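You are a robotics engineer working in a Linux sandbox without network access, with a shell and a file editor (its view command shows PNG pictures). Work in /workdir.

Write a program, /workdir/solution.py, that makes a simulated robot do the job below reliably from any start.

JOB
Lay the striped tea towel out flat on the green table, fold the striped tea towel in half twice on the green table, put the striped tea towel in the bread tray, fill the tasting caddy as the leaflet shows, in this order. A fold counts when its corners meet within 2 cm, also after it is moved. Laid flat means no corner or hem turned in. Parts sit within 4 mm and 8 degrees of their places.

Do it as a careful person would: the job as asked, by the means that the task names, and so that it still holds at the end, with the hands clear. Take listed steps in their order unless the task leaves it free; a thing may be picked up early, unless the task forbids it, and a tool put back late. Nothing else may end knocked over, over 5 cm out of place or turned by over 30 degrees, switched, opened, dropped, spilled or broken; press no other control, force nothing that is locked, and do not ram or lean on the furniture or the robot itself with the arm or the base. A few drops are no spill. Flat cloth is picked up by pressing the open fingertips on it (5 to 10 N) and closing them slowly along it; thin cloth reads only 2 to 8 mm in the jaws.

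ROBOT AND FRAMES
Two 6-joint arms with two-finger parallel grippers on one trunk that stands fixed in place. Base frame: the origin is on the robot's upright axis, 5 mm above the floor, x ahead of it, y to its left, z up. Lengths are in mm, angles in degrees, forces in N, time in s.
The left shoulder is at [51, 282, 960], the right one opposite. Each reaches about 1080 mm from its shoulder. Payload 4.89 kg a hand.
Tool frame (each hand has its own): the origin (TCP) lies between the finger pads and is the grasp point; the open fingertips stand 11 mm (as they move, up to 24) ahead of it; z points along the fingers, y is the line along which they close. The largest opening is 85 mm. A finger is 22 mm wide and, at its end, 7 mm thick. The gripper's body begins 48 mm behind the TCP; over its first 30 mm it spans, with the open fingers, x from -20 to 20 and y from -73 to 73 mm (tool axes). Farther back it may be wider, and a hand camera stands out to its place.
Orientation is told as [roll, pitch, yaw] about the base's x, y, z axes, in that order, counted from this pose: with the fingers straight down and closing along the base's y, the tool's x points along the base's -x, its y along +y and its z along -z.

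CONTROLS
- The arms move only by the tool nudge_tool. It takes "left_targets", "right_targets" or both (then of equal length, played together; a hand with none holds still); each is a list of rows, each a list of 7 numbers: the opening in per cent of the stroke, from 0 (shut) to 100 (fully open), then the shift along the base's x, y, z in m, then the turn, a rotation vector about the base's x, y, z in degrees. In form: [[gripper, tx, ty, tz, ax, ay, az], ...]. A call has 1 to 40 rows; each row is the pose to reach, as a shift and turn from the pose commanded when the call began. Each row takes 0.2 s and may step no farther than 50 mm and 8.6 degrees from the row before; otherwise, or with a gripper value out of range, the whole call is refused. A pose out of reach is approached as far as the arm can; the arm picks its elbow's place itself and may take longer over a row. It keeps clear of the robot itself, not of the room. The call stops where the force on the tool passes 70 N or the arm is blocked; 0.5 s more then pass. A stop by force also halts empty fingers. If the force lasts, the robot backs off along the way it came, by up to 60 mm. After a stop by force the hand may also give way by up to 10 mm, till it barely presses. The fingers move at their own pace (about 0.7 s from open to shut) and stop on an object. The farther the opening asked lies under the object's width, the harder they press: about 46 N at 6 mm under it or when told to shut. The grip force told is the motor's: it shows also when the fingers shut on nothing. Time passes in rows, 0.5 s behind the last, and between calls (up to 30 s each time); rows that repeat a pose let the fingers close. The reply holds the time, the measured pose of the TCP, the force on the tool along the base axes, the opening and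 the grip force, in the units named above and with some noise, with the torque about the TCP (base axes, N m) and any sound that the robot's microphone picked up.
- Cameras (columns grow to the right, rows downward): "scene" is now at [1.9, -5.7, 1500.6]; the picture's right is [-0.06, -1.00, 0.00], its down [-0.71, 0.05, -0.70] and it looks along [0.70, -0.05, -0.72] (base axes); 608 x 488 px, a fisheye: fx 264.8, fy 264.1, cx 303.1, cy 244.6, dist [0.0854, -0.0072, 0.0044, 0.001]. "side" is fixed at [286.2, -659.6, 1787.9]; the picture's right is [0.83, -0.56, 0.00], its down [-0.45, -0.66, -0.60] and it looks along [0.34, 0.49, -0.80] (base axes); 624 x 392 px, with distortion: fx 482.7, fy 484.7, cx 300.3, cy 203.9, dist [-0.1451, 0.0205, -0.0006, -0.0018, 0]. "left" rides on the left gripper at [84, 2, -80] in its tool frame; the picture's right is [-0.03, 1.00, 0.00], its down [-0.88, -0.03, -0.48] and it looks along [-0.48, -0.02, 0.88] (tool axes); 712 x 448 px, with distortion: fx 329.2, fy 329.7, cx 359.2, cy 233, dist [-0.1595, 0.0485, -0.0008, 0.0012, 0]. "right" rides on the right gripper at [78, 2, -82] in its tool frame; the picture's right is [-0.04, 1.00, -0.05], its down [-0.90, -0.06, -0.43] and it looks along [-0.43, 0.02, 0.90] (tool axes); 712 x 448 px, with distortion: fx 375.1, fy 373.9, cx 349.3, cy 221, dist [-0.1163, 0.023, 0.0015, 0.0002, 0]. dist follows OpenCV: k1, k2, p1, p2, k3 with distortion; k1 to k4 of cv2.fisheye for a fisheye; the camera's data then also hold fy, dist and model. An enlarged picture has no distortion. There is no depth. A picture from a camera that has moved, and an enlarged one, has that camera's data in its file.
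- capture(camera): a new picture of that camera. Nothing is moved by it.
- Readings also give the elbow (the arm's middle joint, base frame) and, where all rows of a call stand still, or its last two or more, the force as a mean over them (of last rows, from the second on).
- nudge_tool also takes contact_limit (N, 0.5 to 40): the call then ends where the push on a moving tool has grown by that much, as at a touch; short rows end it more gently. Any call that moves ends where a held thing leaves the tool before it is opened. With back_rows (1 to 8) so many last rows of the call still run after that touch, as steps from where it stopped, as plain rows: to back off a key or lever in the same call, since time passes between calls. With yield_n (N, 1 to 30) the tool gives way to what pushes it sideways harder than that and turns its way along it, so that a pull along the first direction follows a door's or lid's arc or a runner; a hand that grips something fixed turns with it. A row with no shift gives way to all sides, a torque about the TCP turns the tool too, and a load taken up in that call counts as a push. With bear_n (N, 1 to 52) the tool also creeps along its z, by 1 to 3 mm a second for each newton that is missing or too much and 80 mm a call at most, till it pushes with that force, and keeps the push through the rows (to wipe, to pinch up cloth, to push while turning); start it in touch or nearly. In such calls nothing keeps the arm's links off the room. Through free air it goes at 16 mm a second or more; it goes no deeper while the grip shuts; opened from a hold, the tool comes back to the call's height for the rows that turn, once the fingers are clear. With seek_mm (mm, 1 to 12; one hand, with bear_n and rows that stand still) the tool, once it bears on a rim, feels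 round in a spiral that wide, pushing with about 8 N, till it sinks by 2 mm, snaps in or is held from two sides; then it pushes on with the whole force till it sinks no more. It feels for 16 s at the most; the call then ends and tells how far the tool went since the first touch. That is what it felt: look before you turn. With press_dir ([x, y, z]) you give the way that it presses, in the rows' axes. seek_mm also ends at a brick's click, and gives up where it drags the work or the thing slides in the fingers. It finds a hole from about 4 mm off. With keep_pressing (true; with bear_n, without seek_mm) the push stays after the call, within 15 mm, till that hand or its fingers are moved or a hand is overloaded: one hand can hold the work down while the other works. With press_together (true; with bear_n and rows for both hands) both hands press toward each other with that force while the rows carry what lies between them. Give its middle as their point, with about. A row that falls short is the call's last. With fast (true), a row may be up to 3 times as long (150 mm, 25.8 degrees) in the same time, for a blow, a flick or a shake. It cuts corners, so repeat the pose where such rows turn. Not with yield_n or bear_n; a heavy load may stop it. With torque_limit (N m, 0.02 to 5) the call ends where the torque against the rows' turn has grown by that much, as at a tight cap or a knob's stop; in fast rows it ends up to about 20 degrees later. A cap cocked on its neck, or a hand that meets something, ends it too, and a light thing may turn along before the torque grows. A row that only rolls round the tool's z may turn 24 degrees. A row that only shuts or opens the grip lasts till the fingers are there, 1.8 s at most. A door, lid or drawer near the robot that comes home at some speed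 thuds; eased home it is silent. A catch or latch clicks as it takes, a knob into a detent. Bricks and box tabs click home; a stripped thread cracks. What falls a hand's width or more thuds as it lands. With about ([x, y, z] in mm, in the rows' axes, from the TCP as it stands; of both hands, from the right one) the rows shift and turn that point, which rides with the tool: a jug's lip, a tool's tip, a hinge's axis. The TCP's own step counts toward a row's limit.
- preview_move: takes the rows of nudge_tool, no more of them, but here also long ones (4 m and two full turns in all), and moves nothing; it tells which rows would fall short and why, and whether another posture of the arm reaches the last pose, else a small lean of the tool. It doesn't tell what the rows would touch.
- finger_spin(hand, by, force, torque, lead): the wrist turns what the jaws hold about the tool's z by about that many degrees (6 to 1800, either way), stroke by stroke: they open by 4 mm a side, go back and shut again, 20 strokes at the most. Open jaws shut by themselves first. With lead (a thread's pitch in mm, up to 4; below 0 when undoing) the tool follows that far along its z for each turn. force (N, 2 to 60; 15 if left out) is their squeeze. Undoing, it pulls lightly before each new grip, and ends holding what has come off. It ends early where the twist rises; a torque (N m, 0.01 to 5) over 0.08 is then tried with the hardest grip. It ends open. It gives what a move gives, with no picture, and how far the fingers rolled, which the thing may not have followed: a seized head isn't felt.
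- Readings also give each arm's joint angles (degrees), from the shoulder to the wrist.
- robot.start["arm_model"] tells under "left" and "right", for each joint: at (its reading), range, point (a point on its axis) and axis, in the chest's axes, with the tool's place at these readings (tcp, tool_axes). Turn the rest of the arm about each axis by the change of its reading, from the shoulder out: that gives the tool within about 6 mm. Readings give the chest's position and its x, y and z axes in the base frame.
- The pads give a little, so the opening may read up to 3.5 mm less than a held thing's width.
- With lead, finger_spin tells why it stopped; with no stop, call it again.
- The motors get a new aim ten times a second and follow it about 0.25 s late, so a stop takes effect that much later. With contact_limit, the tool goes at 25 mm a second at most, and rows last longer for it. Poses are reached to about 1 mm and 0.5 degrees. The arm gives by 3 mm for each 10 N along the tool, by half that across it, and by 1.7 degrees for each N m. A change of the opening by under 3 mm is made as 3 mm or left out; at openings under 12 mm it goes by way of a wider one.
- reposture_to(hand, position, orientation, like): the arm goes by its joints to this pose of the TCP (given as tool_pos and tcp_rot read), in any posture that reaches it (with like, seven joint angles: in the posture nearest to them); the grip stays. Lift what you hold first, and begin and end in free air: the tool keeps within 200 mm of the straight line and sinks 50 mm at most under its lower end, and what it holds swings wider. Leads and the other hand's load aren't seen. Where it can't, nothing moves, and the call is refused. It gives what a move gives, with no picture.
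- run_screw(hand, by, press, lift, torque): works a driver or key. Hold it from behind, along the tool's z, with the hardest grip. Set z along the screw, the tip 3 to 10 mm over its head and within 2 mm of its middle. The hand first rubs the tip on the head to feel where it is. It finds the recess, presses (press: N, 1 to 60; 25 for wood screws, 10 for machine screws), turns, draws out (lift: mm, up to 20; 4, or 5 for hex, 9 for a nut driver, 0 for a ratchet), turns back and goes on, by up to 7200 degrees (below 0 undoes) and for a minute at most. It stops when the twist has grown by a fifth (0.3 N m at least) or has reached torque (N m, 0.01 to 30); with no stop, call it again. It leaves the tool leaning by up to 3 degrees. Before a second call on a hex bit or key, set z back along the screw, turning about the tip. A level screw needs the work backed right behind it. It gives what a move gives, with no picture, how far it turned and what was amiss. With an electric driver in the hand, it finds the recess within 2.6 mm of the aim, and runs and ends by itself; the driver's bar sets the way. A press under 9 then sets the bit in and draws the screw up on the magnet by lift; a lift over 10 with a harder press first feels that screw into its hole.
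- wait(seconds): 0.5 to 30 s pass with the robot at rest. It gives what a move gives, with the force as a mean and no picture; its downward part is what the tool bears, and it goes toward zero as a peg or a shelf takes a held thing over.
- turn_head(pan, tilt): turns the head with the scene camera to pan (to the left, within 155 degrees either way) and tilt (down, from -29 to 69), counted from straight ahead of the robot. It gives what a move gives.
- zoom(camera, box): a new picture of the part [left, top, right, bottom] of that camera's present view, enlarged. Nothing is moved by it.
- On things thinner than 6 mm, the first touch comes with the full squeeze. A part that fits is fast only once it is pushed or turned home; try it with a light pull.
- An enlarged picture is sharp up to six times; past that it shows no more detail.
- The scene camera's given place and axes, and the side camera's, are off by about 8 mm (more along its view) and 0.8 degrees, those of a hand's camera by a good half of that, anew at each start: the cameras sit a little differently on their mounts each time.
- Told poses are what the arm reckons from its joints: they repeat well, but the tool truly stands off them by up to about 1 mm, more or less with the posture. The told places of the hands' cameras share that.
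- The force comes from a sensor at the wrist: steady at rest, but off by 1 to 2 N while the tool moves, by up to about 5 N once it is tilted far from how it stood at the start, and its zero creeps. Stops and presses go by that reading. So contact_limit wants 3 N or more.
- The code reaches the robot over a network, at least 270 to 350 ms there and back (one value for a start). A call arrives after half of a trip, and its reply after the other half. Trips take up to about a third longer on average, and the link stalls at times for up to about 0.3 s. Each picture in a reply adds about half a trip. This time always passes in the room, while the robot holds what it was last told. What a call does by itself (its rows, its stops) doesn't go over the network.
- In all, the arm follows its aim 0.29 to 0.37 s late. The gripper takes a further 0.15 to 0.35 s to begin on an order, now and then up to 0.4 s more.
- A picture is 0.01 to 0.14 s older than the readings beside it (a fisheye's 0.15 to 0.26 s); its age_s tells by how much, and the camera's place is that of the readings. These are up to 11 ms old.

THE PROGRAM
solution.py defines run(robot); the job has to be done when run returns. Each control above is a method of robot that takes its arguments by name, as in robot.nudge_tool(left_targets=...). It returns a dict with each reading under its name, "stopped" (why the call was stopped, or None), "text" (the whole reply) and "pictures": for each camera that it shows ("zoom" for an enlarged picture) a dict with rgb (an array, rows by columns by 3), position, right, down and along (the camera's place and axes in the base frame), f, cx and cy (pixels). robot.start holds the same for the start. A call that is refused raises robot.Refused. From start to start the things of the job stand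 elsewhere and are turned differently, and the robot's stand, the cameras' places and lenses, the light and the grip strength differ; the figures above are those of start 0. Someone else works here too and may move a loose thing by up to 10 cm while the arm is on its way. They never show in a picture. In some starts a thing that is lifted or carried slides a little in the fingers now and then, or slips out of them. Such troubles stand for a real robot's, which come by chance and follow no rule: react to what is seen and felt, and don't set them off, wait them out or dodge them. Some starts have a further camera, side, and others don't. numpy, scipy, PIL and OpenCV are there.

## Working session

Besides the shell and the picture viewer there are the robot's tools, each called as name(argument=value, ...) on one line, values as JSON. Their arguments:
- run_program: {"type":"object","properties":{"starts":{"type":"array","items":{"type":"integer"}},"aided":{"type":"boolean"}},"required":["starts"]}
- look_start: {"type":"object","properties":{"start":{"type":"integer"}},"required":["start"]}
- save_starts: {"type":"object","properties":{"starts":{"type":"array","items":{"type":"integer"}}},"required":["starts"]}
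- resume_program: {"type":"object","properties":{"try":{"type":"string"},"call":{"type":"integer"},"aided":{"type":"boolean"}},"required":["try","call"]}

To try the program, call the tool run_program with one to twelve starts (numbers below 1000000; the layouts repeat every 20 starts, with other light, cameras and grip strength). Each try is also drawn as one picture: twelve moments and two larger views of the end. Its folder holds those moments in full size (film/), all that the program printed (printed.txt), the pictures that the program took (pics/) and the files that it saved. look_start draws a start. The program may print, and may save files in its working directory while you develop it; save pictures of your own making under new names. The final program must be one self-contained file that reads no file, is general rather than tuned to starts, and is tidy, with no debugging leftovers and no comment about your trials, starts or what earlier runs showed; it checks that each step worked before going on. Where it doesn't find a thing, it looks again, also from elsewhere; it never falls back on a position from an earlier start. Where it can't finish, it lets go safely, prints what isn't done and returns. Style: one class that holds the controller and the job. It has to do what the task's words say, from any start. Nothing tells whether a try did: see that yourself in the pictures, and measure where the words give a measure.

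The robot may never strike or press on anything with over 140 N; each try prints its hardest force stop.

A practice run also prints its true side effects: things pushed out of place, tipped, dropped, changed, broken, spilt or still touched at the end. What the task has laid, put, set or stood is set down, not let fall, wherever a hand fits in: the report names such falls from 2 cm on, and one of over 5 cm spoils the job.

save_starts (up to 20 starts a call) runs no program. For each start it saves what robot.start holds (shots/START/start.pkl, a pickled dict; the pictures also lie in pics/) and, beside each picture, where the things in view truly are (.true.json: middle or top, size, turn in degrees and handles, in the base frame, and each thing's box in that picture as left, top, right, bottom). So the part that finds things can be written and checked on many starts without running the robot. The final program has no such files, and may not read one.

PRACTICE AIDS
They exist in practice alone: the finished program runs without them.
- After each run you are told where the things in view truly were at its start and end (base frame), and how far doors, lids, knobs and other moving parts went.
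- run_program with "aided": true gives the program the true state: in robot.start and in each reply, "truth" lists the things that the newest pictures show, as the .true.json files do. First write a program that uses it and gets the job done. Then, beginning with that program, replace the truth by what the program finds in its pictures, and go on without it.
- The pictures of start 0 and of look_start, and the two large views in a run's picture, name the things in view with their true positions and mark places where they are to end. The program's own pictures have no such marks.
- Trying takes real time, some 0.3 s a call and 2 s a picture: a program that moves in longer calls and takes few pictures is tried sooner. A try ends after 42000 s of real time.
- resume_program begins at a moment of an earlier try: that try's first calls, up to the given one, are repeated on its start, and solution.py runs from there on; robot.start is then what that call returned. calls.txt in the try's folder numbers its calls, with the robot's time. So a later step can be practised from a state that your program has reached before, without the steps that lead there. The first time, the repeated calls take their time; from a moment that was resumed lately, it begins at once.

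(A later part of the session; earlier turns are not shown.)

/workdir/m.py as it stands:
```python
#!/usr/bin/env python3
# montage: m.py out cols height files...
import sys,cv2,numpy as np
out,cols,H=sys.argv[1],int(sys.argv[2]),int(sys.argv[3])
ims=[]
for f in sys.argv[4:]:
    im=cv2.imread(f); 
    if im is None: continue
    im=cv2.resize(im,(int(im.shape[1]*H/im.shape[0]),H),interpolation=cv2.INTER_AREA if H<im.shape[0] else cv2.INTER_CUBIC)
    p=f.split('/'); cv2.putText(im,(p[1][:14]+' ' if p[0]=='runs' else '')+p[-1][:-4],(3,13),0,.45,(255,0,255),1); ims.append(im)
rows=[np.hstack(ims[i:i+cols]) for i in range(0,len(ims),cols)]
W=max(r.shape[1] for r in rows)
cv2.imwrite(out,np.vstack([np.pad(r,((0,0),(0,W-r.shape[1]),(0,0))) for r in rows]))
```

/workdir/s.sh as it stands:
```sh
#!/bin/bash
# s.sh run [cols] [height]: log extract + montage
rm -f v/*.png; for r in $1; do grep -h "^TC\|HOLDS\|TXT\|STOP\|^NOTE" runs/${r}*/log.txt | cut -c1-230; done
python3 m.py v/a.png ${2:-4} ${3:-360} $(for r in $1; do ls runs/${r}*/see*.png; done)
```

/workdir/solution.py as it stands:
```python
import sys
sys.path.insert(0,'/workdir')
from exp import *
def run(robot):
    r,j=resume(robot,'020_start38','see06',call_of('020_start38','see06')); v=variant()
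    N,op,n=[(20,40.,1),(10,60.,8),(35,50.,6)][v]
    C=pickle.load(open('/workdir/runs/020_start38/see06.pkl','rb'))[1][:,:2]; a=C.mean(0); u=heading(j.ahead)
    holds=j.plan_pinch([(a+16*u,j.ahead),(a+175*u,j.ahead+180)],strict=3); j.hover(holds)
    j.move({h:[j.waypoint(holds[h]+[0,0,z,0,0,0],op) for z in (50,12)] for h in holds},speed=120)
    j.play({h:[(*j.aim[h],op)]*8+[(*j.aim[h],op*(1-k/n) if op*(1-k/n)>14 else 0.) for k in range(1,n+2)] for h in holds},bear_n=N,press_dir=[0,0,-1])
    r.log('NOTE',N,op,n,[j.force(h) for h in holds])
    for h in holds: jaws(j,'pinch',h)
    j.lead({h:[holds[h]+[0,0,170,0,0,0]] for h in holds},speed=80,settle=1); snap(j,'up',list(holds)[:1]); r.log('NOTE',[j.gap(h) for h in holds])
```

```bash
cd /workdir && cat src/r_towel.py src/s_fold.py
```

```text
    # ------------------------------------------------------------ laying the towel flat

    def plan_bed(self):
        """Choose the strip of table between tray and caddy on which the towel is to lie: its middle and depth."""
        depth, left = np.moveaxis(self.on_table(self.cells), -1, 0)
        tray = left[self.covers(*self.tray)].min()
        caddy = left[self.covers(self.caddy[:2], self.caddy[2], 177 * self.scale, 130 * self.scale)].max()
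        self.bed = max((tray + caddy) / 2, tray - TOWEL_WIDTH / 2 - 55)
        lane = (abs(left - self.bed) < TOWEL_WIDTH / 2 + 10) & (depth > 100)
        self.bed_depth = depth[lane & ((self.leaflet > 0) | ~self.top)].min()

    def see_towel(self, depth=210.0):
        """Look down on the bed with both hands."""
        middle = self.spot(depth, self.bed)
        self.travel({hand: (*self.vantage(hand, middle, self.ahead - SIDE[hand] * 90, 390, 8, 26)[:2], 14.0)
                     for hand in HANDS}, settle=2)
        return self.read_towel([self.look(hand) for hand in HANDS])

    def clear_bed(self, towel):
        """Set aside the parts that stand where the towel is to be spread; tell whether there were any."""
        heap = np.zeros(self.top.shape)
        heap[self.cell_of(towel["low"] + np.argwhere(shrink(towel["mask"], 12))[:, ::-1])] = 45
        depth, left = np.moveaxis(self.on_table(self.cells), -1, 0)
        aside = abs(left - self.bed) - 200 - 50 * np.clip(1 - depth / 150, 0, 1)
        usable = (shrink(self.top, 40 / CELL) & (left < self.bed)
                  & (np.linalg.norm(self.cells - self.arm["right"]["base"][:2], axis=-1) < 890))
        moved = False
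        for part in sorted(self.parts, key=lambda p: aside[self.cell_of(p["place"])]):
            for _ in range(4):
                room = self.room_map(np.maximum(self.relief([p for p in self.parts if p is not part]), heap))[0]
                merit = np.where(usable & (room > 34), np.minimum(room, 55) + 0.5 * np.minimum(aside, 15), -1e3)
                goal = np.unravel_index(merit.argmax(), merit.shape)
                now = aside[self.cell_of(part["place"])]
                if now > 0 or merit[goal] < -100 or aside[goal] < now + 10:
                    break
                self.carry_part(part, self.cells[goal], extra=heap)
                moved = True
        return moved

    def grasp_spot(self, tip):
        """Where to pinch at a tip of the outline, and the yaw that is to point at the other hand."""
        if tip["likeness"] > CORNER:
            return tip["point"] + 26 * heading(tip["long"]) + 20 * heading(tip["short"]), tip["short"]
        return tip["tip"] + (26 + max(90 - tip["angle"], 0) / 3) * heading(tip["inward"]), tip["inward"]

    def pair_merit(self, a, b):
        """How much two tips promise: most as the two corners of a short hem, else by being far apart."""
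        span = dist(a["tip"], b["tip"])
        merit = min(span, 280) / 200 + sum(min(t["likeness"] / CORNER, 1.3) ** 2 - t["angle"] / 300 for t in (a, b))
        if min(a["likeness"], b["likeness"]) > CORNER and a["red"] != b["red"] and span < 1.12 * TOWEL_WIDTH:
            line = unit(b["tip"] - a["tip"])
            merit += 1.5 + 0.5 * (heading(a["short"]) - heading(b["short"])) @ line
        return merit

    def read_towel(self, views):
        """The towel as 1 mm maps of its cloth and its stripes, and the tips of its outline."""
        low = self.spot(240, self.bed) - 330
        points = grid(low, low + 660)
        bare, covered = self.bare_cells(views, points, NAP)
        taken = grow(self.relief(self.parts) > 0, 1) | ~self.top
        reds, weights = [], []
        for view in views:
            image, seen = sample(view, at(points, self.floor + NAP))
            reds.append(is_red(shades(image) - view["table"]))
            weights.append(seen + 1e-3)
        red = np.average(reds, axis=0, weights=weights)
        pieces = blobs(grow(shrink(covered & ~bare & ~taken[self.cell_of(points)], 3), 3), 3000)
        mask = ndimage.binary_fill_holes(max(pieces, key=lambda piece: red[piece].sum(), default=red < 0))
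        cloth, red = mask.astype(np.float32), (red * mask).astype(np.float32)
        found = [{**match_corner(cloth, red, point, inward), "tip": low + point, "inward": inward, "angle": angle}
                 for point, inward, angle in (tips(mask) if pieces else [])]
        return {"low": low, "mask": mask, "red": red, "views": views,
                "tips": [{**tip, "point": low + tip["point"]} for tip in found]}

    def take_two_tips(self, towel):
        """Pinch the most promising two tips; tell the grasps that hold."""
        for pair in sorted(itertools.combinations(towel["tips"], 2), key=lambda p: -self.pair_merit(*p))[:25]:
            spots = [self.grasp_spot(tip) for tip in pair]
            holds = self.plan_pinch(spots) if dist(spots[0][0], spots[1][0]) > 70 else None
            if holds:
                self.hover(holds)
                self.pinch(holds)
                for hand, tip, (_, yaw) in zip(holds, pair, spots):
                    self.note_grasp(hand, tip, yaw)
                    if not self.has_cloth(hand):
                        self.take_tip(hand, tip)
                return
        raise Trouble("the towel offers no hold")

    def note_grasp(self, hand, tip, yaw):
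        """Remember how surely a hand has a corner, and how the corner is turned in its fingers."""
        self.grasp[hand] = {"likeness": tip["likeness"],
                            "twist": wrap(self.hold(hand)[3] - yaw) if tip["likeness"] > CORNER else 0.0}

    def take_tip(self, hand, tip):
        """Pinch a tip with one hand after a close look at it, farther in after a miss; tell whether it holds."""
        for deeper in (0, 8, 16):
            holds = self.plan_pinch([self.grasp_spot(tip)], [hand])
            if not holds:
                return False
            self.hover(holds)
            near = [t for t in self.read_towel([self.look(hand)])["tips"] if dist(t["tip"], tip["tip"]) < 50]
            if not near:
                return False
            tip = max(near, key=lambda t: t["likeness"] - dist(t["tip"], tip["tip"]) / 300)
            place, yaw = self.grasp_spot(tip)
            first, holds = holds, self.plan_pinch([(place + deeper * heading(tip["inward"]), yaw)], [hand])
            if not holds:
                return False
            if abs(holds[hand][3] - first[hand][3]) > 25:
                self.hover(holds)
            if self.pinch(holds):
                self.note_grasp(hand, tip, yaw)
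                return True
        return False

    def abreast(self, hand, depth, height, span):
        """The hold of one of two hands that are side by side over the bed, turned to suit its corner."""
        yaw = -SIDE[hand] * 90 + self.grasp[hand]["twist"]
        place = self.spot(depth, self.bed + SIDE[hand] * span / 2)
        straight = self.outward(hand, self.spot(200, self.bed + SIDE[hand] * 120)) + SIDE[hand] * 10
        return np.array([*place, height, straight + np.clip(wrap(self.ahead + yaw - straight), -150, 150), 0, 0])

    def draw(self, *stages, **options):
        """Lead both hands abreast through stages of (depth, height, span); tell whether both kept the cloth."""
        self.lead({hand: [self.abreast(hand, *stage) for stage in stages] for hand in HANDS}, **options)
        return len(self.holders()) == 2

    def stretch(self):
        """Lift the towel with both hands and pull it taut between them; tell their distance, or 0 if one lost it."""
        tracks = {hand: [np.maximum(self.hold(hand), [-1e4, -1e4, 120, -1e4, -1e4, -1e4])] for hand in HANDS}
        middle, line = (tracks["left"][0] + tracks["right"][0])[:2] / 2, (tracks["left"][0] - tracks["right"][0])[:2]
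        span = np.linalg.norm(line)
        for share, hand in itertools.product(np.linspace(0.25, 1, 4), HANDS):
            hold = tracks[hand][0] + share * (self.abreast(hand, 70, HIGH, span) - tracks[hand][0])
            hold[:2] = (middle + share * (self.spot(70, self.bed) - middle)
                        + SIDE[hand] * span / 2 * heading(bearing(line) + share * wrap(self.ahead + 90 - bearing(line))))
            tracks[hand].append(hold)
        self.lead(tracks, speed=180, settle=2)
        if len(self.holders()) < 2 or not self.draw((70, HIGH, 500), speed=15, contact_limit=3.5):
            return 0.0
        span = dist(*(self.hold(hand)[:2] for hand in HANDS)) - 6
        self.debug("taut", span, self.grasp)
        return span

    def pull_over_edge(self, span, depth):
        """Let the towel hang before the table and draw it on over the edge, which smooths it, up to a depth."""
        narrow = min(span, TOWEL_WIDTH)
        return (self.draw((70, HIGH, span), (-70, HIGH, span), (-60, 150, span), speed=160)
                and self.draw((40, 75, span), (150, 70, min(span, 360)), (260, 50, narrow), (depth, 20, narrow),
                              (depth, 10, narrow), speed=120))

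    def trail(self, hand):
        """Let the towel hang from one hand and lay it down on the move, so that its lowest corner trails."""
        other = OTHER[hand]
        self.travel({other: self.rest(other)})
        for stages in ([(20, 500, 0)], [(20, 500, 0), (230, 390, 0), (min(self.bed_depth - 50, 390), 210, 170)]):
            self.lead({hand: [self.abreast(hand, *stage) for stage in stages]}, speed=110, settle=4)
            if not self.has_cloth(hand):
                return False
        return True

    def fetch_corner(self):
        """With a hand that can be spared, pinch the corner that trails on the table; tell whether it holds."""
        holders = {hand: self.hold(hand)[:2] for hand in self.holders()}
        view = self.look("scene", at(self.spot(200, self.bed) + 250 * ring(8), self.floor))
        reach = min(self.on_table(place)[0] for place in holders.values()) - 110
        trailing = [tip for tip in self.read_towel([view])["tips"] if self.on_table(tip["tip"])[0] < reach]
        if not trailing:
            return False
        corner = max(trailing, key=lambda tip: tip["likeness"] - self.on_table(tip["tip"])[0] / 600)
        if len(holders) == 2 and corner["likeness"] < CORNER - 0.1:
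            return False
        keeper = max(holders, key=lambda hand: unit(holders[hand] - corner["point"]) @ heading(corner["short"]))
        if len(holders) == 2:
            self.let_go([OTHER[keeper]])
        return self.take_tip(OTHER[keeper], corner)

    def put_down(self):
        """Lower whatever cloth is held onto the bed and let it go."""
        hands = self.holders()
        if hands and max(self.hold(hand)[2] for hand in hands) > 25:
            if len(hands) == 1:
                self.travel({OTHER[hands[0]]: self.rest(OTHER[hands[0]])})
            span = min(dist(*(self.hold(hand)[:2] for hand in HANDS)), 200) * (len(hands) - 1)
            stages = [(80, HIGH, span), (340, 30, span)]
            self.lead({hand: [self.abreast(hand, *stage) for stage in stages] for hand in hands}, speed=150)
        if hands:
            self.let_go(hands)

    def spread(self, towel):
        """Work from any two tips to the corners of a short hem, and lay the towel out by these.

        Hung from one hand, the towel's lowest point is a corner. Stretched along a diagonal, its other
        corners hang free, and each one's short hem leads to one of the hands.
        """
        self.take_two_tips(towel)
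        for _ in range(7):
            span = self.stretch() if len(self.holders()) == 2 else 0.0
            if span > 0.82 * np.hypot(TOWEL_LENGTH, TOWEL_WIDTH):
                for grasp in self.grasp.values():
                    grasp["likeness"] = max(grasp["likeness"], CORNER)
            if span > 0.7 * TOWEL_WIDTH and all(grasp["likeness"] >= CORNER for grasp in self.grasp.values()):
                last = span < 1.1 * TOWEL_WIDTH
                laid = self.pull_over_edge(span, min(self.bed_depth - 32, TOWEL_LENGTH) if last else 350)
                self.debug("laid", span)
                if laid and last:
                    break
            elif span:
                worse = min(HANDS, key=lambda hand: self.grasp[hand]["likeness"])
                self.draw((70, 500, min(span, 200)), speed=150)
                self.move({worse: [(None, None, 60.0)]}, settle=2)
            if not self.holders() or len(self.holders()) == 1 and not self.trail(*self.holders()):
                break
            if not self.fetch_corner():
                break
        self.put_down()

    def debug(self, *a):
        pass

    # ------------------------------------------------------------ folding

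    def corners_of(self, towel):
        """The corners of the towel's outline: near left, near right, far right, far left."""
        corners = towel["low"] + quadrangle(towel["mask"])
        return np.array(sorted(corners, key=lambda p: (bearing(p - corners.mean(axis=0)) - self.ahead - 90) % 360))

    def fold(self, starts, ends, inset=26.0, tilt=50.0, beyond=0.0, drop=8.0):
        """Pinch two corners and lay them on two others."""
        ways = [unit(end - start) for start, end in zip(starts, ends)]
        spots = [(start + inset * way + 20 * unit(other - start), bearing(other - start))
                 for start, other, way in zip(starts, starts[::-1], ways)]
        holds = self.plan_pinch(spots)
        if not holds:
            raise Trouble("the towel's corners are out of reach")
        self.hover(holds)
        if not self.pinch(holds):
            self.let_go(HANDS)
            return False
        tracks = {}
        for (hand, hold), end, other, way in zip(holds.items(), ends, ends[::-1], ways):
            goal = np.array([*end + (beyond - inset) * way + 20 * unit(other - end), drop, hold[3], *-tilt * way])
            rise = dist(goal[:2], hold[:2]) * np.eye(6)[2]
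            tracks[hand] = [hold + share * (goal - hold) + height * rise
                            for share, height in ((0.03, 0.07), (0.38, 0.34), (0.62, 0.34), (0.95, 0.07), (1, 0))]
        self.lead({hand: tracks[hand][:2] for hand in HANDS}, speed=90)
        self.debug("up")
        self.lead({hand: tracks[hand][2:] for hand in HANDS}, speed=90, settle=1)
        self.debug("down")
        self.move({hand: [(None, None, 26.0)] for hand in HANDS}, settle=1)
        self.lead({hand: [self.hold(hand) + [*45 * way, 6, 0, 0, 0], self.hold(hand) + [*55 * way, 70, 0, 0, 0]]
                   for hand, way in zip(holds, ways)}, speed=70)
        return True
```

resume_program(try="020_start38", call=170, aided=true)

```text
start 38: the program ran to its end; ended at 507 s after 9 calls; force stops 0; side effects: tea towel is still touched; picture: runs/021_start38/film.png
truly, at the start (base frame, mm): striped tea towel middle [777.0, 68.0, 767.0], its own corners [[897.0, 78.0, 748.0], [808.0, 113.0, 748.0], [634.0, 13.0, 748.0], [756.0, 102.0, 796.0]], 20% lying open; green table top [875.0, 84.0, 747.0], turned -89.0 degrees; bread tray top [832.0, 305.0, 752.0], turned -40.0 degrees; strawberry jam jar middle [769.0, -78.0, 770.0], turned -179.0 degrees; spoon pot middle [978.0, -132.0, 773.0], turned -140.0 degrees; marmalade jar middle [649.0, -251.0, 770.0], turned 150.0 degrees; spoon pot middle [934.0, -218.0, 773.0], turned -142.0 degrees; blueberry jam jar middle [634.0, -329.0, 770.0], turned -149.0 degrees; spoon pot middle [1053.0, -334.0, 773.0], turned -164.0 degrees; plain mini bagel middle [635.0, -407.0, 758.0], turned -106.0 degrees
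truly, at the end (base frame, mm): striped tea towel middle [718.0, 29.0, 845.0], its own corners [[621.0, 45.0, 782.0], [623.0, 21.0, 799.0], [631.0, 14.0, 769.0], [632.0, 29.0, 794.0]], 10% lying open; green table top [875.0, 84.0, 747.0], turned -89.0 degrees; bread tray top [828.0, 362.0, 752.0], turned -38.0 degrees; strawberry jam jar middle [704.0, -327.0, 770.0], turned 164.0 degrees; spoon pot middle [707.0, -268.0, 773.0], turned 175.0 degrees; marmalade jar middle [649.0, -251.0, 770.0], turned 150.0 degrees; spoon pot middle [934.0, -218.0, 773.0], turned -142.0 degrees; blueberry jam jar middle [634.0, -329.0, 770.0], turned -149.0 degrees; spoon pot middle [1053.0, -334.0, 773.0], turned -164.0 degrees; tasting caddy middle [829.0, -254.0, 759.0], turned -59.0 degrees; leaflet middle [1146.0, -82.0, 871.0], turned -84.0 degrees; bread tray middle [828.0, 362.0, 762.0], turned -38.0 degrees
variant 0
```

resume_program(try="020_start38", call=170, aided=true)

```text
start 38: the program ran to its end; ended at 514 s after 9 calls; force stops 0; side effects: tea towel is still touched; picture: runs/022_start38/film.png
truly, at the start (base frame, mm): striped tea towel middle [777.0, 68.0, 767.0], its own corners [[897.0, 78.0, 748.0], [808.0, 113.0, 748.0], [634.0, 13.0, 748.0], [756.0, 102.0, 796.0]], 20% lying open; green table top [875.0, 84.0, 747.0], turned -89.0 degrees; bread tray top [832.0, 305.0, 752.0], turned -40.0 degrees; strawberry jam jar middle [769.0, -78.0, 770.0], turned -179.0 degrees; spoon pot middle [978.0, -132.0, 773.0], turned -140.0 degrees; marmalade jar middle [649.0, -251.0, 770.0], turned 150.0 degrees; spoon pot middle [934.0, -218.0, 773.0], turned -142.0 degrees; blueberry jam jar middle [634.0, -329.0, 770.0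], turned -149.0 degrees; spoon pot middle [1053.0, -334.0, 773.0], turned -164.0 degrees; plain mini bagel middle [635.0, -407.0, 758.0], turned -106.0 degrees
truly, at the end (base frame, mm): striped tea towel middle [727.0, 22.0, 866.0], its own corners [[623.0, 26.0, 807.0], [645.0, 20.0, 805.0], [658.0, 9.0, 779.0], [642.0, 17.0, 801.0]], 11% lying open; green table top [875.0, 84.0, 747.0], turned -89.0 degrees; bread tray top [828.0, 362.0, 752.0], turned -38.0 degrees; strawberry jam jar middle [704.0, -327.0, 770.0], turned 164.0 degrees; spoon pot middle [707.0, -268.0, 773.0], turned 175.0 degrees; marmalade jar middle [649.0, -251.0, 770.0], turned 150.0 degrees; spoon pot middle [934.0, -218.0, 773.0], turned -142.0 degrees; blueberry jam jar middle [634.0, -329.0, 770.0], turned -149.0 degrees; spoon pot middle [1053.0, -334.0, 773.0], turned -164.0 degrees; tasting caddy middle [829.0, -254.0, 759.0], turned -59.0 degrees; leaflet middle [1146.0, -82.0, 871.0], turned -84.0 degrees; bread tray middle [828.0, 362.0, 762.0], turned -38.0 degrees
variant 1
```

resume_program(try="020_start38", call=170, aided=true)

```text
start 38: the program ran to its end; ended at 521 s after 9 calls; force stops 0; side effects: tea towel is still touched; picture: runs/023_start38/film.png
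truly, at the start (base frame, mm): striped tea towel middle [777.0, 68.0, 767.0], its own corners [[897.0, 78.0, 748.0], [808.0, 113.0, 748.0], [634.0, 13.0, 748.0], [756.0, 102.0, 796.0]], 20% lying open; green table top [875.0, 84.0, 747.0], turned -89.0 degrees; bread tray top [832.0, 305.0, 752.0], turned -40.0 degrees; strawberry jam jar middle [769.0, -78.0, 770.0], turned -179.0 degrees; spoon pot middle [978.0, -132.0, 773.0], turned -140.0 degrees; marmalade jar middle [649.0, -251.0, 770.0], turned 150.0 degrees; spoon pot middle [934.0, -218.0, 773.0], turned -142.0 degrees; blueberry jam jar middle [634.0, -329.0, 770.0], turned -149.0 degrees; spoon pot middle [1053.0, -334.0, 773.0], turned -164.0 degrees; plain mini bagel middle [635.0, -407.0, 758.0], turned -106.0 degrees
truly, at the end (base frame, mm): striped tea towel middle [722.0, 25.0, 841.0], its own corners [[630.0, 42.0, 773.0], [624.0, 27.0, 800.0], [636.0, 20.0, 761.0], [636.0, 31.0, 788.0]], 9% lying open; green table top [875.0, 84.0, 747.0], turned -89.0 degrees; bread tray top [828.0, 362.0, 752.0], turned -38.0 degrees; strawberry jam jar middle [704.0, -327.0, 770.0], turned 164.0 degrees; spoon pot middle [707.0, -268.0, 773.0], turned 175.0 degrees; marmalade jar middle [649.0, -251.0, 770.0], turned 150.0 degrees; spoon pot middle [934.0, -218.0, 773.0], turned -142.0 degrees; blueberry jam jar middle [634.0, -329.0, 770.0], turned -149.0 degrees; spoon pot middle [1053.0, -334.0, 773.0], turned -164.0 degrees; tasting caddy middle [829.0, -254.0, 759.0], turned -59.0 degrees; leaflet middle [1146.0, -82.0, 871.0], turned -84.0 degrees; bread tray middle [828.0, 362.0, 762.0], turned -38.0 degrees
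variant 2
```

```bash
cd /workdir && ./s.sh "021 022 023" 3 300
```

```text
NOTE 20 40.0 1 [array([ 2.8,  2.9, 20.4]), array([-0.4,  0. , 20. ])]
TC pinch left 3.1 80.3 [[48, 72, 2], [49, -163, 5], [63, -191, 9], [51, 54, 1]]
TC pinch right 1.9 80.7 [[48, 72, 2], [49, -163, 5], [63, -191, 9], [51, 54, 1]]
TC up [[46, -39, 35], [48, -62, 53], [56, -70, 23], [57, -54, 47]]
NOTE [3.1, 1.9]
NOTE 10 60.0 8 [array([ 1.7,  1.5, 10. ]), array([-0.1, -0.4, 10. ])]
TC pinch left 3.6 80.2 [[45, 58, 11], [59, -165, 3], [70, -184, 7], [58, 55, 1]]
TC pinch right 5.3 15.1 [[45, 58, 11], [59, -165, 3], [70, -184, 7], [58, 55, 1]]
TC up [[48, -53, 60], [70, -60, 58], [83, -71, 33], [67, -63, 54]]
NOTE [3.6, 4.3]
NOTE 35 50.0 6 [array([-2.2,  2.9, 35.9]), array([-0.8,  4.3, 35.2])]
TC pinch left 6.5 49.1 [[52, 69, 1], [57, -169, 3], [69, -190, 10], [55, 51, 1]]
TC pinch right 6.7 20.0 [[52, 69, 1], [57, -169, 3], [69, -190, 10], [55, 51, 1]]
TC up [[55, -46, 25], [48, -59, 53], [59, -70, 15], [60, -56, 41]]
NOTE [6.0, 2.9]
```

View /workdir/v/a.png

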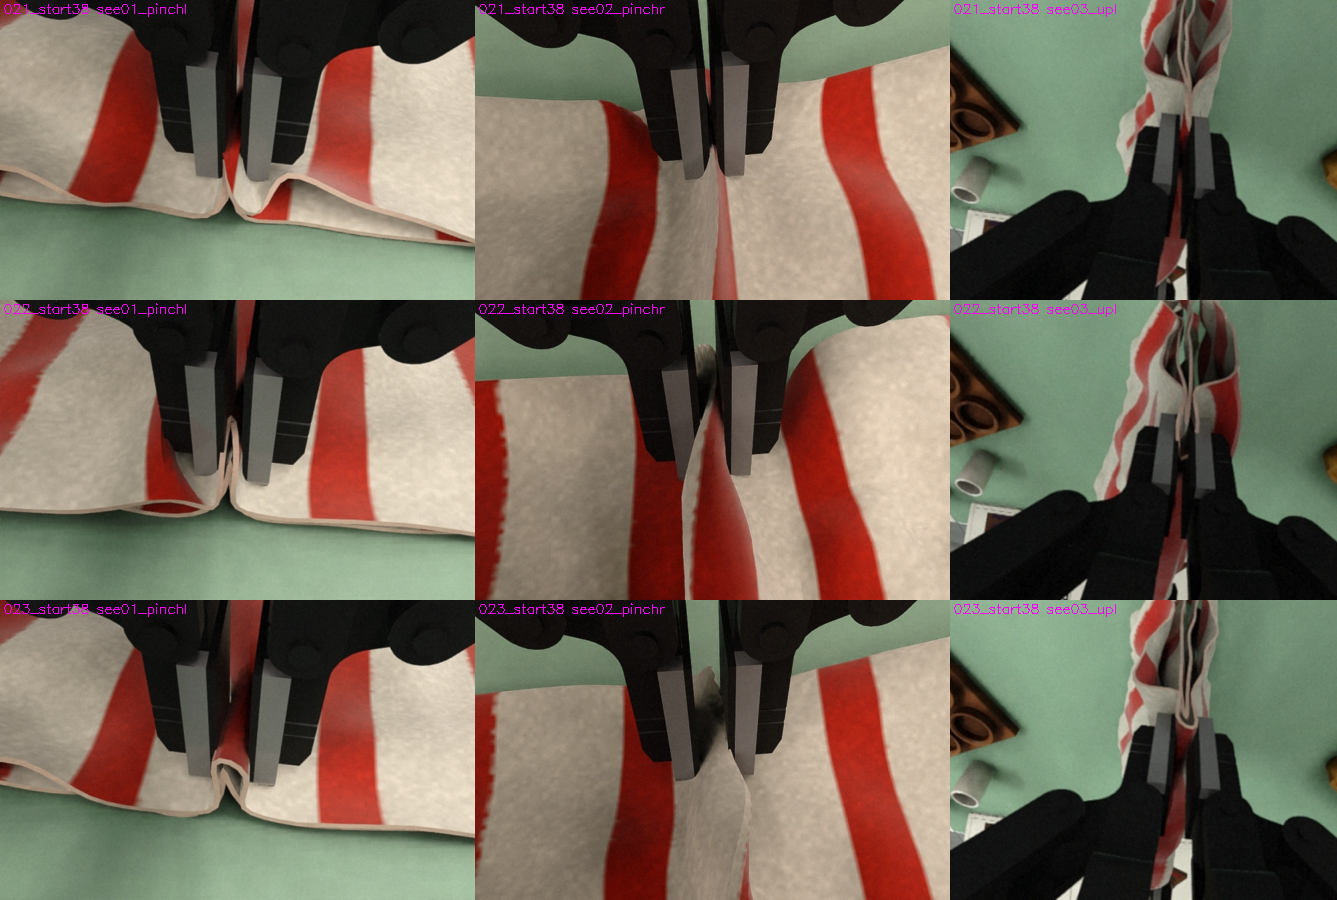

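```bash
cd /workdir; cat src/c_things.py; ls runs/019_start38 runs/020_start38; python3 m.py v/a.png 2 600 runs/019_start38/see02_top.png runs/020_start38/see06_top.png
python3 - <<'E'
import json,glob,numpy as np
for s in range(20):
    T={}
    for f in glob.glob(f'shots/{s}/pics/*.true.json')+glob.glob(f'shots/{s}/*.true.json'):
        d=json.load(open(f))
        for t in (d if isinstance(d,list) else d.get('things',[])): T[t['name']+str('top' in t)]=t
    if s==0: print(T)
    tr=[t for k,t in T.items() if 'tray' in k][0]; p=np.array(tr.get('top',tr.get('middle')))
    print(s,p,tr.get('size'),tr.get('turn'),np.hypot(p[0]-51,p[1]+282).round())
E
```

```text
# ---------------------------------------------------------------- things on the table

JARS = ("red", "orange", "purple")
PART_RADIUS, POT_BORE = 17.4, 14.3
PART_HEIGHT = {"pot": 47.9, "red": 42.4, "orange": 42.4, "purple": 42.4}
TRAY_HEIGHT = 30.0
SOCKET_PITCH, SOCKET_RADIUS, SOCKET_HEIGHT = 55.6, 24.5, 21.9
SOCKETS = SOCKET_PITCH * np.array([(column, row) for row in (0.5, -0.5) for column in (-1, 0, 1)])


def disc(radius):
    return cv2.getStructuringElement(cv2.MORPH_ELLIPSE, (2 * int(radius) + 1,) * 2)


def grow(mask, radius):
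    return cv2.dilate(mask.astype(np.uint8), disc(radius)) > 0


def shrink(mask, radius):
    return cv2.erode(mask.astype(np.uint8), disc(radius)) > 0


def blobs(mask, least=1):
    """The connected parts of a mask, largest first."""
    labels, _ = ndimage.label(mask)
    sizes = np.bincount(labels.ravel())[1:]
    return [labels == k + 1 for k in np.argsort(-sizes) if sizes[k] >= least]


def outline(mask):
    contours, _ = cv2.findContours(mask.astype(np.uint8), cv2.RETR_EXTERNAL, cv2.CHAIN_APPROX_NONE)
    return max(contours, key=len)[:, 0].astype(np.float32)


def ring(count):
    return heading(np.arange(count) * 360.0 / count).T


def placed(points, middle, angle):
    """Points of a thing's own frame in the base frame."""
    return np.asarray(points, float) @ np.array([heading(angle), heading(angle + 90)]) + middle


def shades(rgb):
    """Log lightness (of green), redness and blueness."""
    log = np.log(np.asarray(rgb, np.float32) + 8)
    return np.stack([log[..., 1], log[..., 0] - log[..., 1], log[..., 2] - log[..., 1]], axis=-1)


def table_shade(rgb):
    """The shade of the table among some pixels: the least red one that is common."""
    shade = shades(rgb).reshape(-1, 3)
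    shade = shade[abs(shade[:, 1] - np.percentile(shade[:, 1], 15)) <= 0.07]
    return np.median(shade, axis=0)


def is_table(tint):
    """Which pixels show the table top, lit or in shadow; a tint is a shade less the table's."""
    return (tint[..., 1] < 0.1) & (tint[..., 2] < 0.15) & (tint[..., 0] > -1.5)


def colour_name(tint):
    angle, strength = hue(tint)
    if strength < 0.2:
        return "pot" if tint[1] > 0.08 else None
    if 36 < angle < 110:
        return "purple"
    if -30 < angle < 36 and strength > 0.5:
        return "red"
    return "orange" if -100 < angle <= -30 and tint[0] > (-0.9 if strength > 0.9 else -0.5) else None


def find_parts(view, floor, low, high, scale=1.0):
    """Jars and pots by their round tops, as (kind, place, clarity)."""
    height = floor + 45 * scale
    image, seen = sample(view, at(grid(low, high), height))
    log = cv2.GaussianBlur(np.log(image.astype(np.float32) + 20), (0, 0), 0.7)
    slope_y, slope_x = np.gradient(log, axis=(0, 1))
    radii = PART_RADIUS * scale * np.array([0.84, 0.92, 1.0, 1.08])
    votes = np.zeros((len(radii), *seen.shape), np.float32)
    for x, y in ring(24)[:12].astype(np.float32):
        radial, sideways = (abs(slope_x * a + slope_y * b).max(axis=-1) for a, b in ((x, y), (-y, x)))
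        edge = cv2.dilate(np.clip((radial - 2 * sideways) / 0.03, 0, 1), disc(1))
        for vote, radius in zip(votes, radii):
            for sign in (1, -1):
                vote += np.roll(edge, (round(sign * radius * y), round(sign * radius * x)), (0, 1)) / 24
    votes = cv2.GaussianBlur(votes.max(axis=0), (0, 0), 0.8) * shrink(seen, 20)
    tint = shades(image) - view["table"]
    parts = []
    for row, column in np.argwhere((votes > 0.7) & (votes == cv2.dilate(votes, np.ones((25, 25))))):
        spots = np.array([column, row]) + np.arange(1, 20 * scale)[:, None, None] * ring(24)
        patch = cv2.remap(tint, spots.astype(np.float32), None, cv2.INTER_LINEAR)
        middle = np.median(patch[:14], axis=(0, 1))
        kind = colour_name(middle)
        even = np.mean(abs(patch[:14, :, 1:] - middle[1:]).max(axis=-1) < (0.15 if kind == "pot" else 0.45))
        hollow = np.mean(patch[13:, :, 0].max(axis=0) > patch[10:14, :, 0].min(axis=0) + 0.12)
        if kind and even > 0.85 and (kind != "pot" or hollow > 0.7 and patch[13:, :, 0].max(axis=0).min() > -0.3):
            place = on_plane(view, project(view, at(low + np.array([column, row]), height)),
                             floor + PART_HEIGHT[kind] * scale)[0]
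            parts.append((kind, place, float(votes[row, column])))
    return parts


def fit_circles(views, circles, start, steps):
    """Fit parameters so that circles follow edges; circles(p) gives middles, radius, height and the edge's sign."""
    images = [cv2.GaussianBlur(np.log(view["rgb"].astype(np.float32) + 20), (0, 0), 1.0) for view in views]
    spokes = ring(48)

    def weakness(p, width):
        middles, radius, height, sign = circles(p)
        total = 0.0
        for view, image in zip(views, images):
            (inner, seen), (outer, also) = (sample(view, at(middles[:, None] + (radius + d) * spokes, height), image)
                                            for d in (-width, width))
            step = sign * (inner - outer).mean(axis=-1) if sign else abs(inner - outer).max(axis=-1)
            total -= np.mean(np.arcsinh(step / 0.15) * seen * also)
        return total / len(views)

    best = np.array(start, float)
    for width in (2.5, 1.2, 0.6):
        simplex = np.vstack([best, best + np.diag(steps) * width])
        best = optimize.minimize(weakness, best, (width,), "Nelder-Mead",
                                 options={"initial_simplex": simplex, "xatol": 0.02, "fatol": 1e-3}).x
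    return best, -weakness(best, 1.2)


def hue(tint):
    """Hue angle (red near 0, blue above, yellow below) and strength of colour."""
    red, blue = tint[..., 1] - 0.22, tint[..., 2] - 0.05
    return np.degrees(np.arctan2(blue, red)), np.hypot(red, blue)


def is_wood(tint):
    """Warm colours of any kind: wood is told from stripes and lids by its breadth."""
    angle, strength = hue(tint)
    return (strength > 0.17) & (tint[..., 1] > 0.25) & (angle < 75) & (angle > -100)


def is_red(tint):
    angle, strength = hue(tint)
    return (strength > 0.4) & (abs(angle) < 33)


def find_caddy(view, floor, low, high):
    """Middle, direction of the rows and scale of the caddy's grid of sockets, or None."""
    image, seen = sample(view, at(grid(low, high), floor + 12))
    wood = ndimage.binary_fill_holes(is_wood(shades(cv2.blur(image, (3, 3))) - view["table"]) & seen)
    fits = []
    for piece in blobs(grow(shrink(wood, 30), 30), 10000):
        middle, sides, angle = cv2.minAreaRect(outline(piece))
        if max(sides) < 225:
            start = [*(low + middle), angle + 90 * (sides[1] > sides[0]), max(sides) / 175]
            fits.append(fit_circles([view], lambda p: (placed(SOCKETS * p[3], p[:2], p[2]), SOCKET_RADIUS * p[3],
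                                                       floor + SOCKET_HEIGHT * p[3], 1), start, [1.5, 1.5, 1, 0.01]))
    fit, clarity = max(fits, key=lambda f: f[1], default=(None, 0))
    return fit if clarity > 0.5 else None


def centre_part(views, kind, place, foot, scale):
    """The exact place of a part's top, and with several views also the height of its foot."""
    radius, sign = (POT_BORE, -1) if kind == "pot" else (PART_RADIUS, 0)
    free = len(views) > 1
    fit, clarity = fit_circles(views, lambda p: (p[None, :2], radius * scale,
                                                 (p[2] if free else foot) + PART_HEIGHT[kind] * scale, sign),
                               [*place, foot][:2 + free], [1.0] * (2 + free))
    return fit[:2], fit[2] if free else foot, clarity


def find_tray(view, floor, low, high):
    """Middle, direction of the long side, length and width of the tray, or None."""
    image, seen = sample(view, at(grid(low, high, 2), floor + TRAY_HEIGHT))
    for piece in blobs(grow(shrink(is_wood(shades(image) - view["table"]) & seen, 12), 12), 8000):
        middle, sides, angle = cv2.minAreaRect(outline(piece) * 2)
        if 150 < min(sides) < 260 and 215 < max(sides) < 330 and 4 * piece.sum() > 0.7 * np.prod(sides):
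            return low + middle, wrap(angle + 90 * (sides[1] > sides[0]), 180), max(sides), min(sides)
    return None
runs/019_start38:
calls.txt
film
film.png
log.txt
pics
printed.txt
replies.pkl
see01_taut.png
see02.pkl
see02_top.png
solution.py
state_see02.pkl

runs/020_start38:
calls.txt
film
film.png
log.txt
pics
printed.txt
replies.pkl
see01_missr.png
see02_pinchl.png
see03_pinchr.png
see04_up.png
see05_laid.png
see06.pkl
see06_top.png
see07_pinchl.png
see08_pinchr.png
see09_up.png
see10_laid.png
see11.pkl
see11_top.png
solution.py
state_see06.pkl
state_see11.pkl
{'striped tea towelFalse': {'name': 'striped tea towel', 'centre': [772.0, 56.0, 761.0], 'corners': [[715.0, -33.0, 736.0], [887.0, 49.0, 736.0], [824.0, 114.0, 765.0], [674.0, 41.0, 758.0]], 'top_z': 819.0, 'own_corners': [[882.0, 35.0, 736.0], [822.0, 92.0, 739.0], [730.0, -36.0, 736.0], [674.0, 41.0, 758.0]], 'lies_open': 0.15, 'box': [152, 211, 267, 345]}, 'green tableTrue': {'name': 'green table', 'top': [872.0, 38.0, 735.0], 'size': [890.0, 590.0], 'yaw': -92.0}, 'bread trayTrue': {'name': 'bread tray', 'top': [768.0, 340.0, 740.0], 'size': [192.0, 258.0], 'yaw': -126.0}, 'strawberry jam jarFalse': {'name': 'strawberry jam jar', 'centre': [692.0, -264.0, 757.0], 'size': [37.0, 37.0, 43.0], 'yaw': -157.0, 'tilt': 0, 'foot_top_z': [735.0, 778.0], 'box': [-9, 223, 13, 249]}, 'spoon potFalse': {'name': 'spoon pot', 'centre': [934.0, -337.0, 759.0], 'size': [36.0, 36.0, 48.0], 'yaw': -165.0, 'tilt': 0, 'foot_top_z': [735.0, 783.0], 'box': [5, 341, 54, 379]}, 'marmalade jarFalse': {'name': 'marmalade jar', 'centre': [652.0, -214.0, 757.0], 'size': [37.0, 37.0, 43.0], 'yaw': -177.0, 'tilt': 0, 'foot_top_z': [735.0, 778.0], 'box': [-10, 188, 30, 228]}, 'blueberry jam jarFalse': {'name': 'blueberry jam jar',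 'centre': [685.0, -122.0, 757.0], 'size': [37.0, 37.0, 43.0], 'yaw': -146.0, 'tilt': 0, 'foot_top_z': [735.0, 778.0], 'box': [50, 209, 99, 249]}, 'bread trayFalse': {'name': 'bread tray', 'centre': [768.0, 340.0, 750.0], 'size': [202.0, 268.0, 30.0], 'yaw': -126.0, 'tilt': 0, 'foot_top_z': [735.0, 765.0], 'box': [318, 142, 564, 366]}, 'collarFalse': {'name': 'collar', 'centre': [589.0, -791.0, 742.0], 'size': [54.0, 54.0, 15.0], 'yaw': 173.0, 'tilt': 0, 'foot_top_z': [735.0, 750.0]}, 'green tea mini bagelFalse': {'name': 'green tea mini bagel', 'centre': [638.0, -569.0, 747.0], 'size': [62.0, 59.0, 23.0], 'yaw': 57.0, 'tilt': 0, 'foot_top_z': [735.0, 758.0]}, 'plain mini bagelFalse': {'name': 'plain mini bagel', 'centre': [601.0, -485.0, 747.0], 'size': [62.0, 59.0, 23.0], 'yaw': -170.0, 'tilt': 0, 'foot_top_z': [735.0, 758.0]}}
0 [768. 340. 740.] [192.0, 258.0] None 949.0
1 [904. 387. 740.] [202.0, 252.0] None 1084.0
2 [782. 296. 746.] [190.0, 247.0] None 932.0
3 [794. 334. 736.] [178.0, 244.0] None 965.0
4 [799. 239. 745.] [206.0, 241.0] None 912.0
5 [828. 199. 748.] [176.0, 233.0] None 914.0
6 [743. 317. 742.] [182.0, 238.0] None 915.0
7 [857. 141. 736.] [183.0, 270.0] None 910.0
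8 [839. 434. 739.] [205.0, 261.0] None 1065.0
9 [833. 290. 749.] [192.0, 250.0] None 969.0
10 [880. 292. 743.] [189.0, 237.0] None 1008.0
11 [821. 489. 744.] [200.0, 234.0] None 1090.0
12 [785. 396. 745.] [204.0, 252.0] None 999.0
13 [806. 307. 753.] [193.0, 268.0] None 958.0
14 [812. 384. 741.] [196.0, 269.0] None 1011.0
15 [780. 225. 750.] [201.0, 269.0] None 888.0
16 [801. 326. 736.] [206.0, 233.0] None 965.0
17 [832. 249. 746.] [184.0, 251.0] None 944.0
18 [832. 305. 752.] [198.0, 245.0] None 977.0
19 [883. 256. 740.] [178.0, 262.0] None 991.0
```

View /workdir/v/a.png

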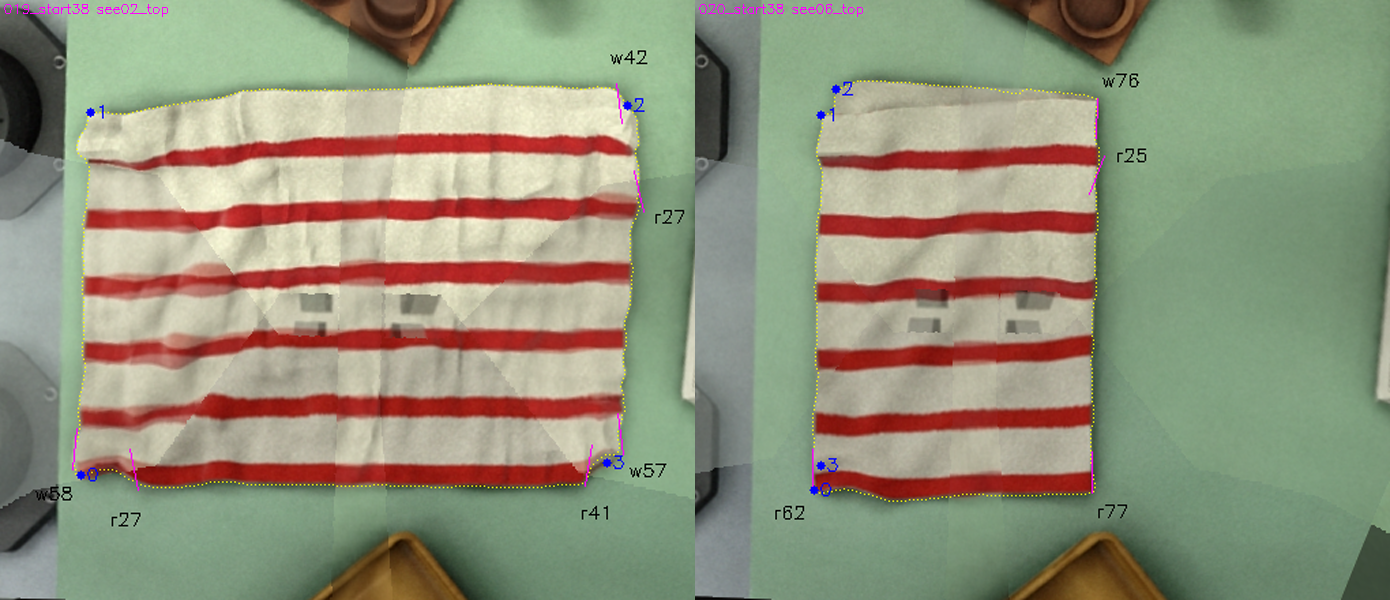

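```bash
cd /workdir && cat runs/020_start38/solution.py; cut -c1-260 runs/020_start38/log.txt | head -50; python3 m.py v/a.png 3 400 runs/020_start38/see0[1-5]*.png
```

```text
import sys
sys.path.insert(0,'/workdir')
from exp import *
def run(robot):
    r,j=resume(robot,'019_start38','see02',150); go=tools(j)
    C=j.C()[:,:2]
    halve(j,(C[0]+C[3])/2,(C[1]+C[2])/2,200,240); j.see_towel(150)
    C=j.C()[:,:2]; Q=np.array(r.thing('towel')[0]['corners'])[:,:2]; Q=Q[np.argsort(Q[:,0])]
    halve(j,C.mean(0),Q[2:].mean(0),140,190); j.see_towel(150)
HOLDS {'left': [788.9, 134.5, 0.0, -87.6, 0.0, -0.0], 'right': [798.1, -85.5, 0.0, 92.4, -0.0, 0.0]}
#153 nudge_tool t=443.6 real=4 L[7] [779.2, 168.8, 895.1] [0, 0, -88] F[0.9, 0.7, 0.5] g40.3 R[7] [788.2, -120.1, 894.8] [0, 0, 93] F[-0.5, 0.5, 0.6] g40.1 
#154 nudge_tool t=445.8 real=6 L[6] [789.5, 133.9, 783.9] [0, 0, -88] F[1.0, 0.6, 0.7] g40.3 R[6] [798.6, -84.8, 784.9] [0, 0, 93] F[0.3, 0.4, 0.9] g40.1 
#155 nudge_tool t=453.1 real=31 L[8] [790.1, 133.9, 772.9] [0, 0, -88] F[1.0, 0.7, 5.5] g2.4 R[8] [799.0, -85.0, 772.6] [0, 0, 93] F[-1.7, -0.3, 7.6] g0.0 {'bear_n': 7, 'press_dir': [0, 0, -1]}
>> pinch [{'left': [788.9, 134.5, 0.0, -87.6, 0.0, -0.0], 'right': [798.1, -85.5, 0.0, 92.4, -0.0, 0.0]}] = False cpu 0.0
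NOTE gaps [2.4, 0.0]
#156 zoom t=None real=33 right pic0 TRUE [[609, 175, 748], [602, -105, 748], [994, -102, 748], [966, 162, 762]] open 0.9 top 769.0
TC miss right 0.0 62.8 [[37, 96, 1], [24, -184, 1], [416, -188, 1], [393, 76, 15]]
#157 nudge_tool t=455.4 real=41 R[4] [796.9, -81.6, 780.6] [0, 0, 92] F[-0.1, 0.6, 0.4] g40.1 
#158 nudge_tool t=462.8 real=77 R[8] [797.8, -81.5, 772.9] [0, 0, 92] F[-1.6, 0.5, 6.9] g2.4 {'bear_n': 7, 'press_dir': [0, 0, -1]}
>> pinch [{'right': [797.9, -81.5, 0.0, 92.4, -0.0, 0.0]}] = True cpu 0.0
NOTE again right 2.4
#159 zoom t=None real=80 left pic1 TRUE [[609, 167, 748], [616, -110, 748], [980, -111, 748], [967, 154, 762]] open 0.86 top 775.0
TC pinch left 2.4 13.0 [[36, 88, 1], [38, -189, 1], [402, -197, 1], [394, 68, 15]]
#160 zoom t=None real=83 right pic2 TRUE [[609, 167, 748], [616, -110, 748], [980, -111, 748], [967, 154, 762]] open 0.86 top 775.0
TC pinch right 2.4 18.4 [[36, 88, 1], [38, -189, 1], [402, -197, 1], [394, 68, 15]]
#161 nudge_tool t=468.3 real=106 L[17] [788.7, 133.3, 1017.5] [0, 0, -88] F[0.6, 0.5, -0.2] g2.4 R[17] [797.2, -84.0, 1017.8] [0, 0, 92] F[-0.4, 0.5, -0.1] g2.4 
DBG up []
#162 zoom t=None real=109 scene pic3 TRUE [[783, 169, 808], [804, -102, 809], [795, -118, 811], [815, 139, 814]] open 0.07 top 1008.0
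TC up [[210, 87, 61], [226, -185, 62], [217, -200, 64], [242, 56, 67]]
#163 nudge_tool t=475.1 real=138 L[26] [527.7, 134.3, 841.3] [0, 0, -89] F[0.4, 0.9, 0.1] g2.4 R[26] [532.3, -81.4, 840.9] [0, 0, 91] F[-0.2, 1.0, 0.4] g2.4 
#164 nudge_tool t=480.4 real=165 L[21] [812.4, 140.1, 777.1] [0, 0, -89] F[0.3, 0.5, 0.3] g2.4 R[21] [817.4, -76.1, 776.9] [0, 0, 91] F[-0.5, 0.8, 1.2] g2.4 
DBG laid []
#165 zoom t=None real=168 scene pic4 TRUE [[623, 172, 749], [628, -103, 750], [639, -122, 754], [628, 154, 748]] open 0.48 top 767.0
TC laid [[51, 93, 2], [50, -182, 3], [61, -201, 7], [55, 75, 1]]
#166 nudge_tool t=482.7 real=176 L[2] [812.4, 140.2, 777.0] [0, 0, -89] F[0.4, 0.7, 0.1] g26.4 R[2] [817.2, -76.0, 777.1] [0, 0, 91] F[-0.7, 0.6, 0.1] g26.4 
#167 nudge_tool t=484.9 real=180 L[6] [812.6, 140.0, 867.2] [0, 0, -89] F[0.3, 0.6, -0.3] g26.4 R[6] [817.1, -76.0, 867.3] [0, 0, 91] F[-0.5, 0.2, -0.2] g26.4 
#168 nudge_tool t=487.9 real=183 L[10] [725.9, 149.4, 1043.8] [0, 8, -89] F[0.6, 0.5, 0.4] g14.4 R[10] [732.9, -88.3, 1042.3] [0, 8, 91] F[0.1, 0.4, 0.3] g14.4 
#169 capture t=None real=184 left pic5 TRUE [[623, 172, 749], [628, -103, 750], [639, -122, 754], [628, 154, 748]] open 0.49 top 764.0
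#170 capture t=None real=185 right pic6 TRUE [[623, 172, 749], [628, -103, 750], [639, -122, 754], [628, 154, 748]] open 0.49 top 764.0
STATE see06 call 170
TC top [[51, 93, 2], [50, -182, 3], [61, -201, 7], [55, 75, 1]] [0.49, 764.0]
HOLDS {'right': [651.5, 25.6, 0.0, 0.8, 12.0, 0.2], 'left': [804.5, 27.7, 0.0, 0.8, 0.0, 0.0]}
#171 nudge_tool t=494.1 real=189 L[18] [794.9, 62.3, 894.7] [0, 0, 1] F[0.3, 1.0, 0.5] g40.3 R[18] [637.0, -8.7, 896.8] [0, -12, 1] F[-0.3, 0.2, 0.8] g40.3 
#172 nudge_tool t=496.3 real=192 L[6] [804.2, 27.4, 784.5] [0, 0, 1] F[0.4, 0.6, 0.3] g40.3 R[6] [646.5, 25.8, 786.2] [0, -12, 1] F[-0.4, 0.7, 0.8] g40.3 
#173 nudge_tool t=503.6 real=227 L[8] [804.6, 27.4, 773.2] [0, 0, 1] F[-1.1, 0.5, 7.2] g2.4 R[8] [647.1, 25.9, 778.1] [0, -12, 1] F[1.0, 2.1, 7.0] g2.9 {'bear_n': 7, 'press_dir': [0, 0, -1]}
>> pinch [{'right': [651.5, 25.6, 0.0, 0.8, 12.0, 0.2], 'left': [804.5, 27.7, 0.0, 0.8, 0.0, 0.0]}] = True cpu 0.0
NOTE gaps [2.9, 2.4]
#174 zoom t=None real=230 left pic7 TRUE [[618, 151, 753], [629, -84, 753], [645, -116, 756], [623, 137, 748]] open 0.45 top 768.0
TC pinch left 2.4 18.7 [[45, 72, 6], [52, -163, 6], [67, -196, 9], [50, 58, 1]]
#175 zoom t=None real=234 right pic8 TRUE [[618, 151, 753], [629, -84, 753], [645, -116, 756], [623, 137, 748]] open 0.45 top 768.0
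TC pinch right 2.9 14.2 [[45, 72, 6], [52, -163, 6], [67, -196, 9], [50, 58, 1]]
#176 nudge_tool t=508.4 real=251 L[13] [806.5, 28.1, 958.9] [0, 6, 1] F[0.4, 0.2, -0.2] g2.4 R[13] [646.7, 25.1, 959.6] [0, -10, 1] F[0.0, 1.1, 0.2] g2.4 
DBG up []
#177 zoom t=None real=253 scene pic9 TRUE [[618, 55, 816], [636, 32, 823], [810, -63, 757], [776, 93, 748]] open 0.18 top 949.0
TC up [[43, -24, 69], [61, -47, 76], [233, -146, 10], [202, 11, 1]]
#178 nudge_tool t=514.9 real=285 L[24] [529.5, 106.4, 842.4] [2, 7, 91] F[0.6, -0.1, 0.1] g2.4 R[24] [530.9, -52.7, 842.6] [-1, -8, 91] F[-1.0, 0.8, 0.5] g2.4 
#179 nudge_tool t=519.3 real=309 L[17] [763.4, 110.3, 779.1] [1, 7, 91] F[-0.3, -1.9, 1.7] g2.4 R[17] [766.4, -48.7, 779.4] [0, -8, 91] F[-0.7, 1.2, 2.5] g2.4 
DBG laid []
#180 zoom t=None real=312 scene pic10 TRUE [[643, -79, 749], [660, -66, 748], [555, 160, 732], [549, 101, 731]] open 0.39 top 780.0
```

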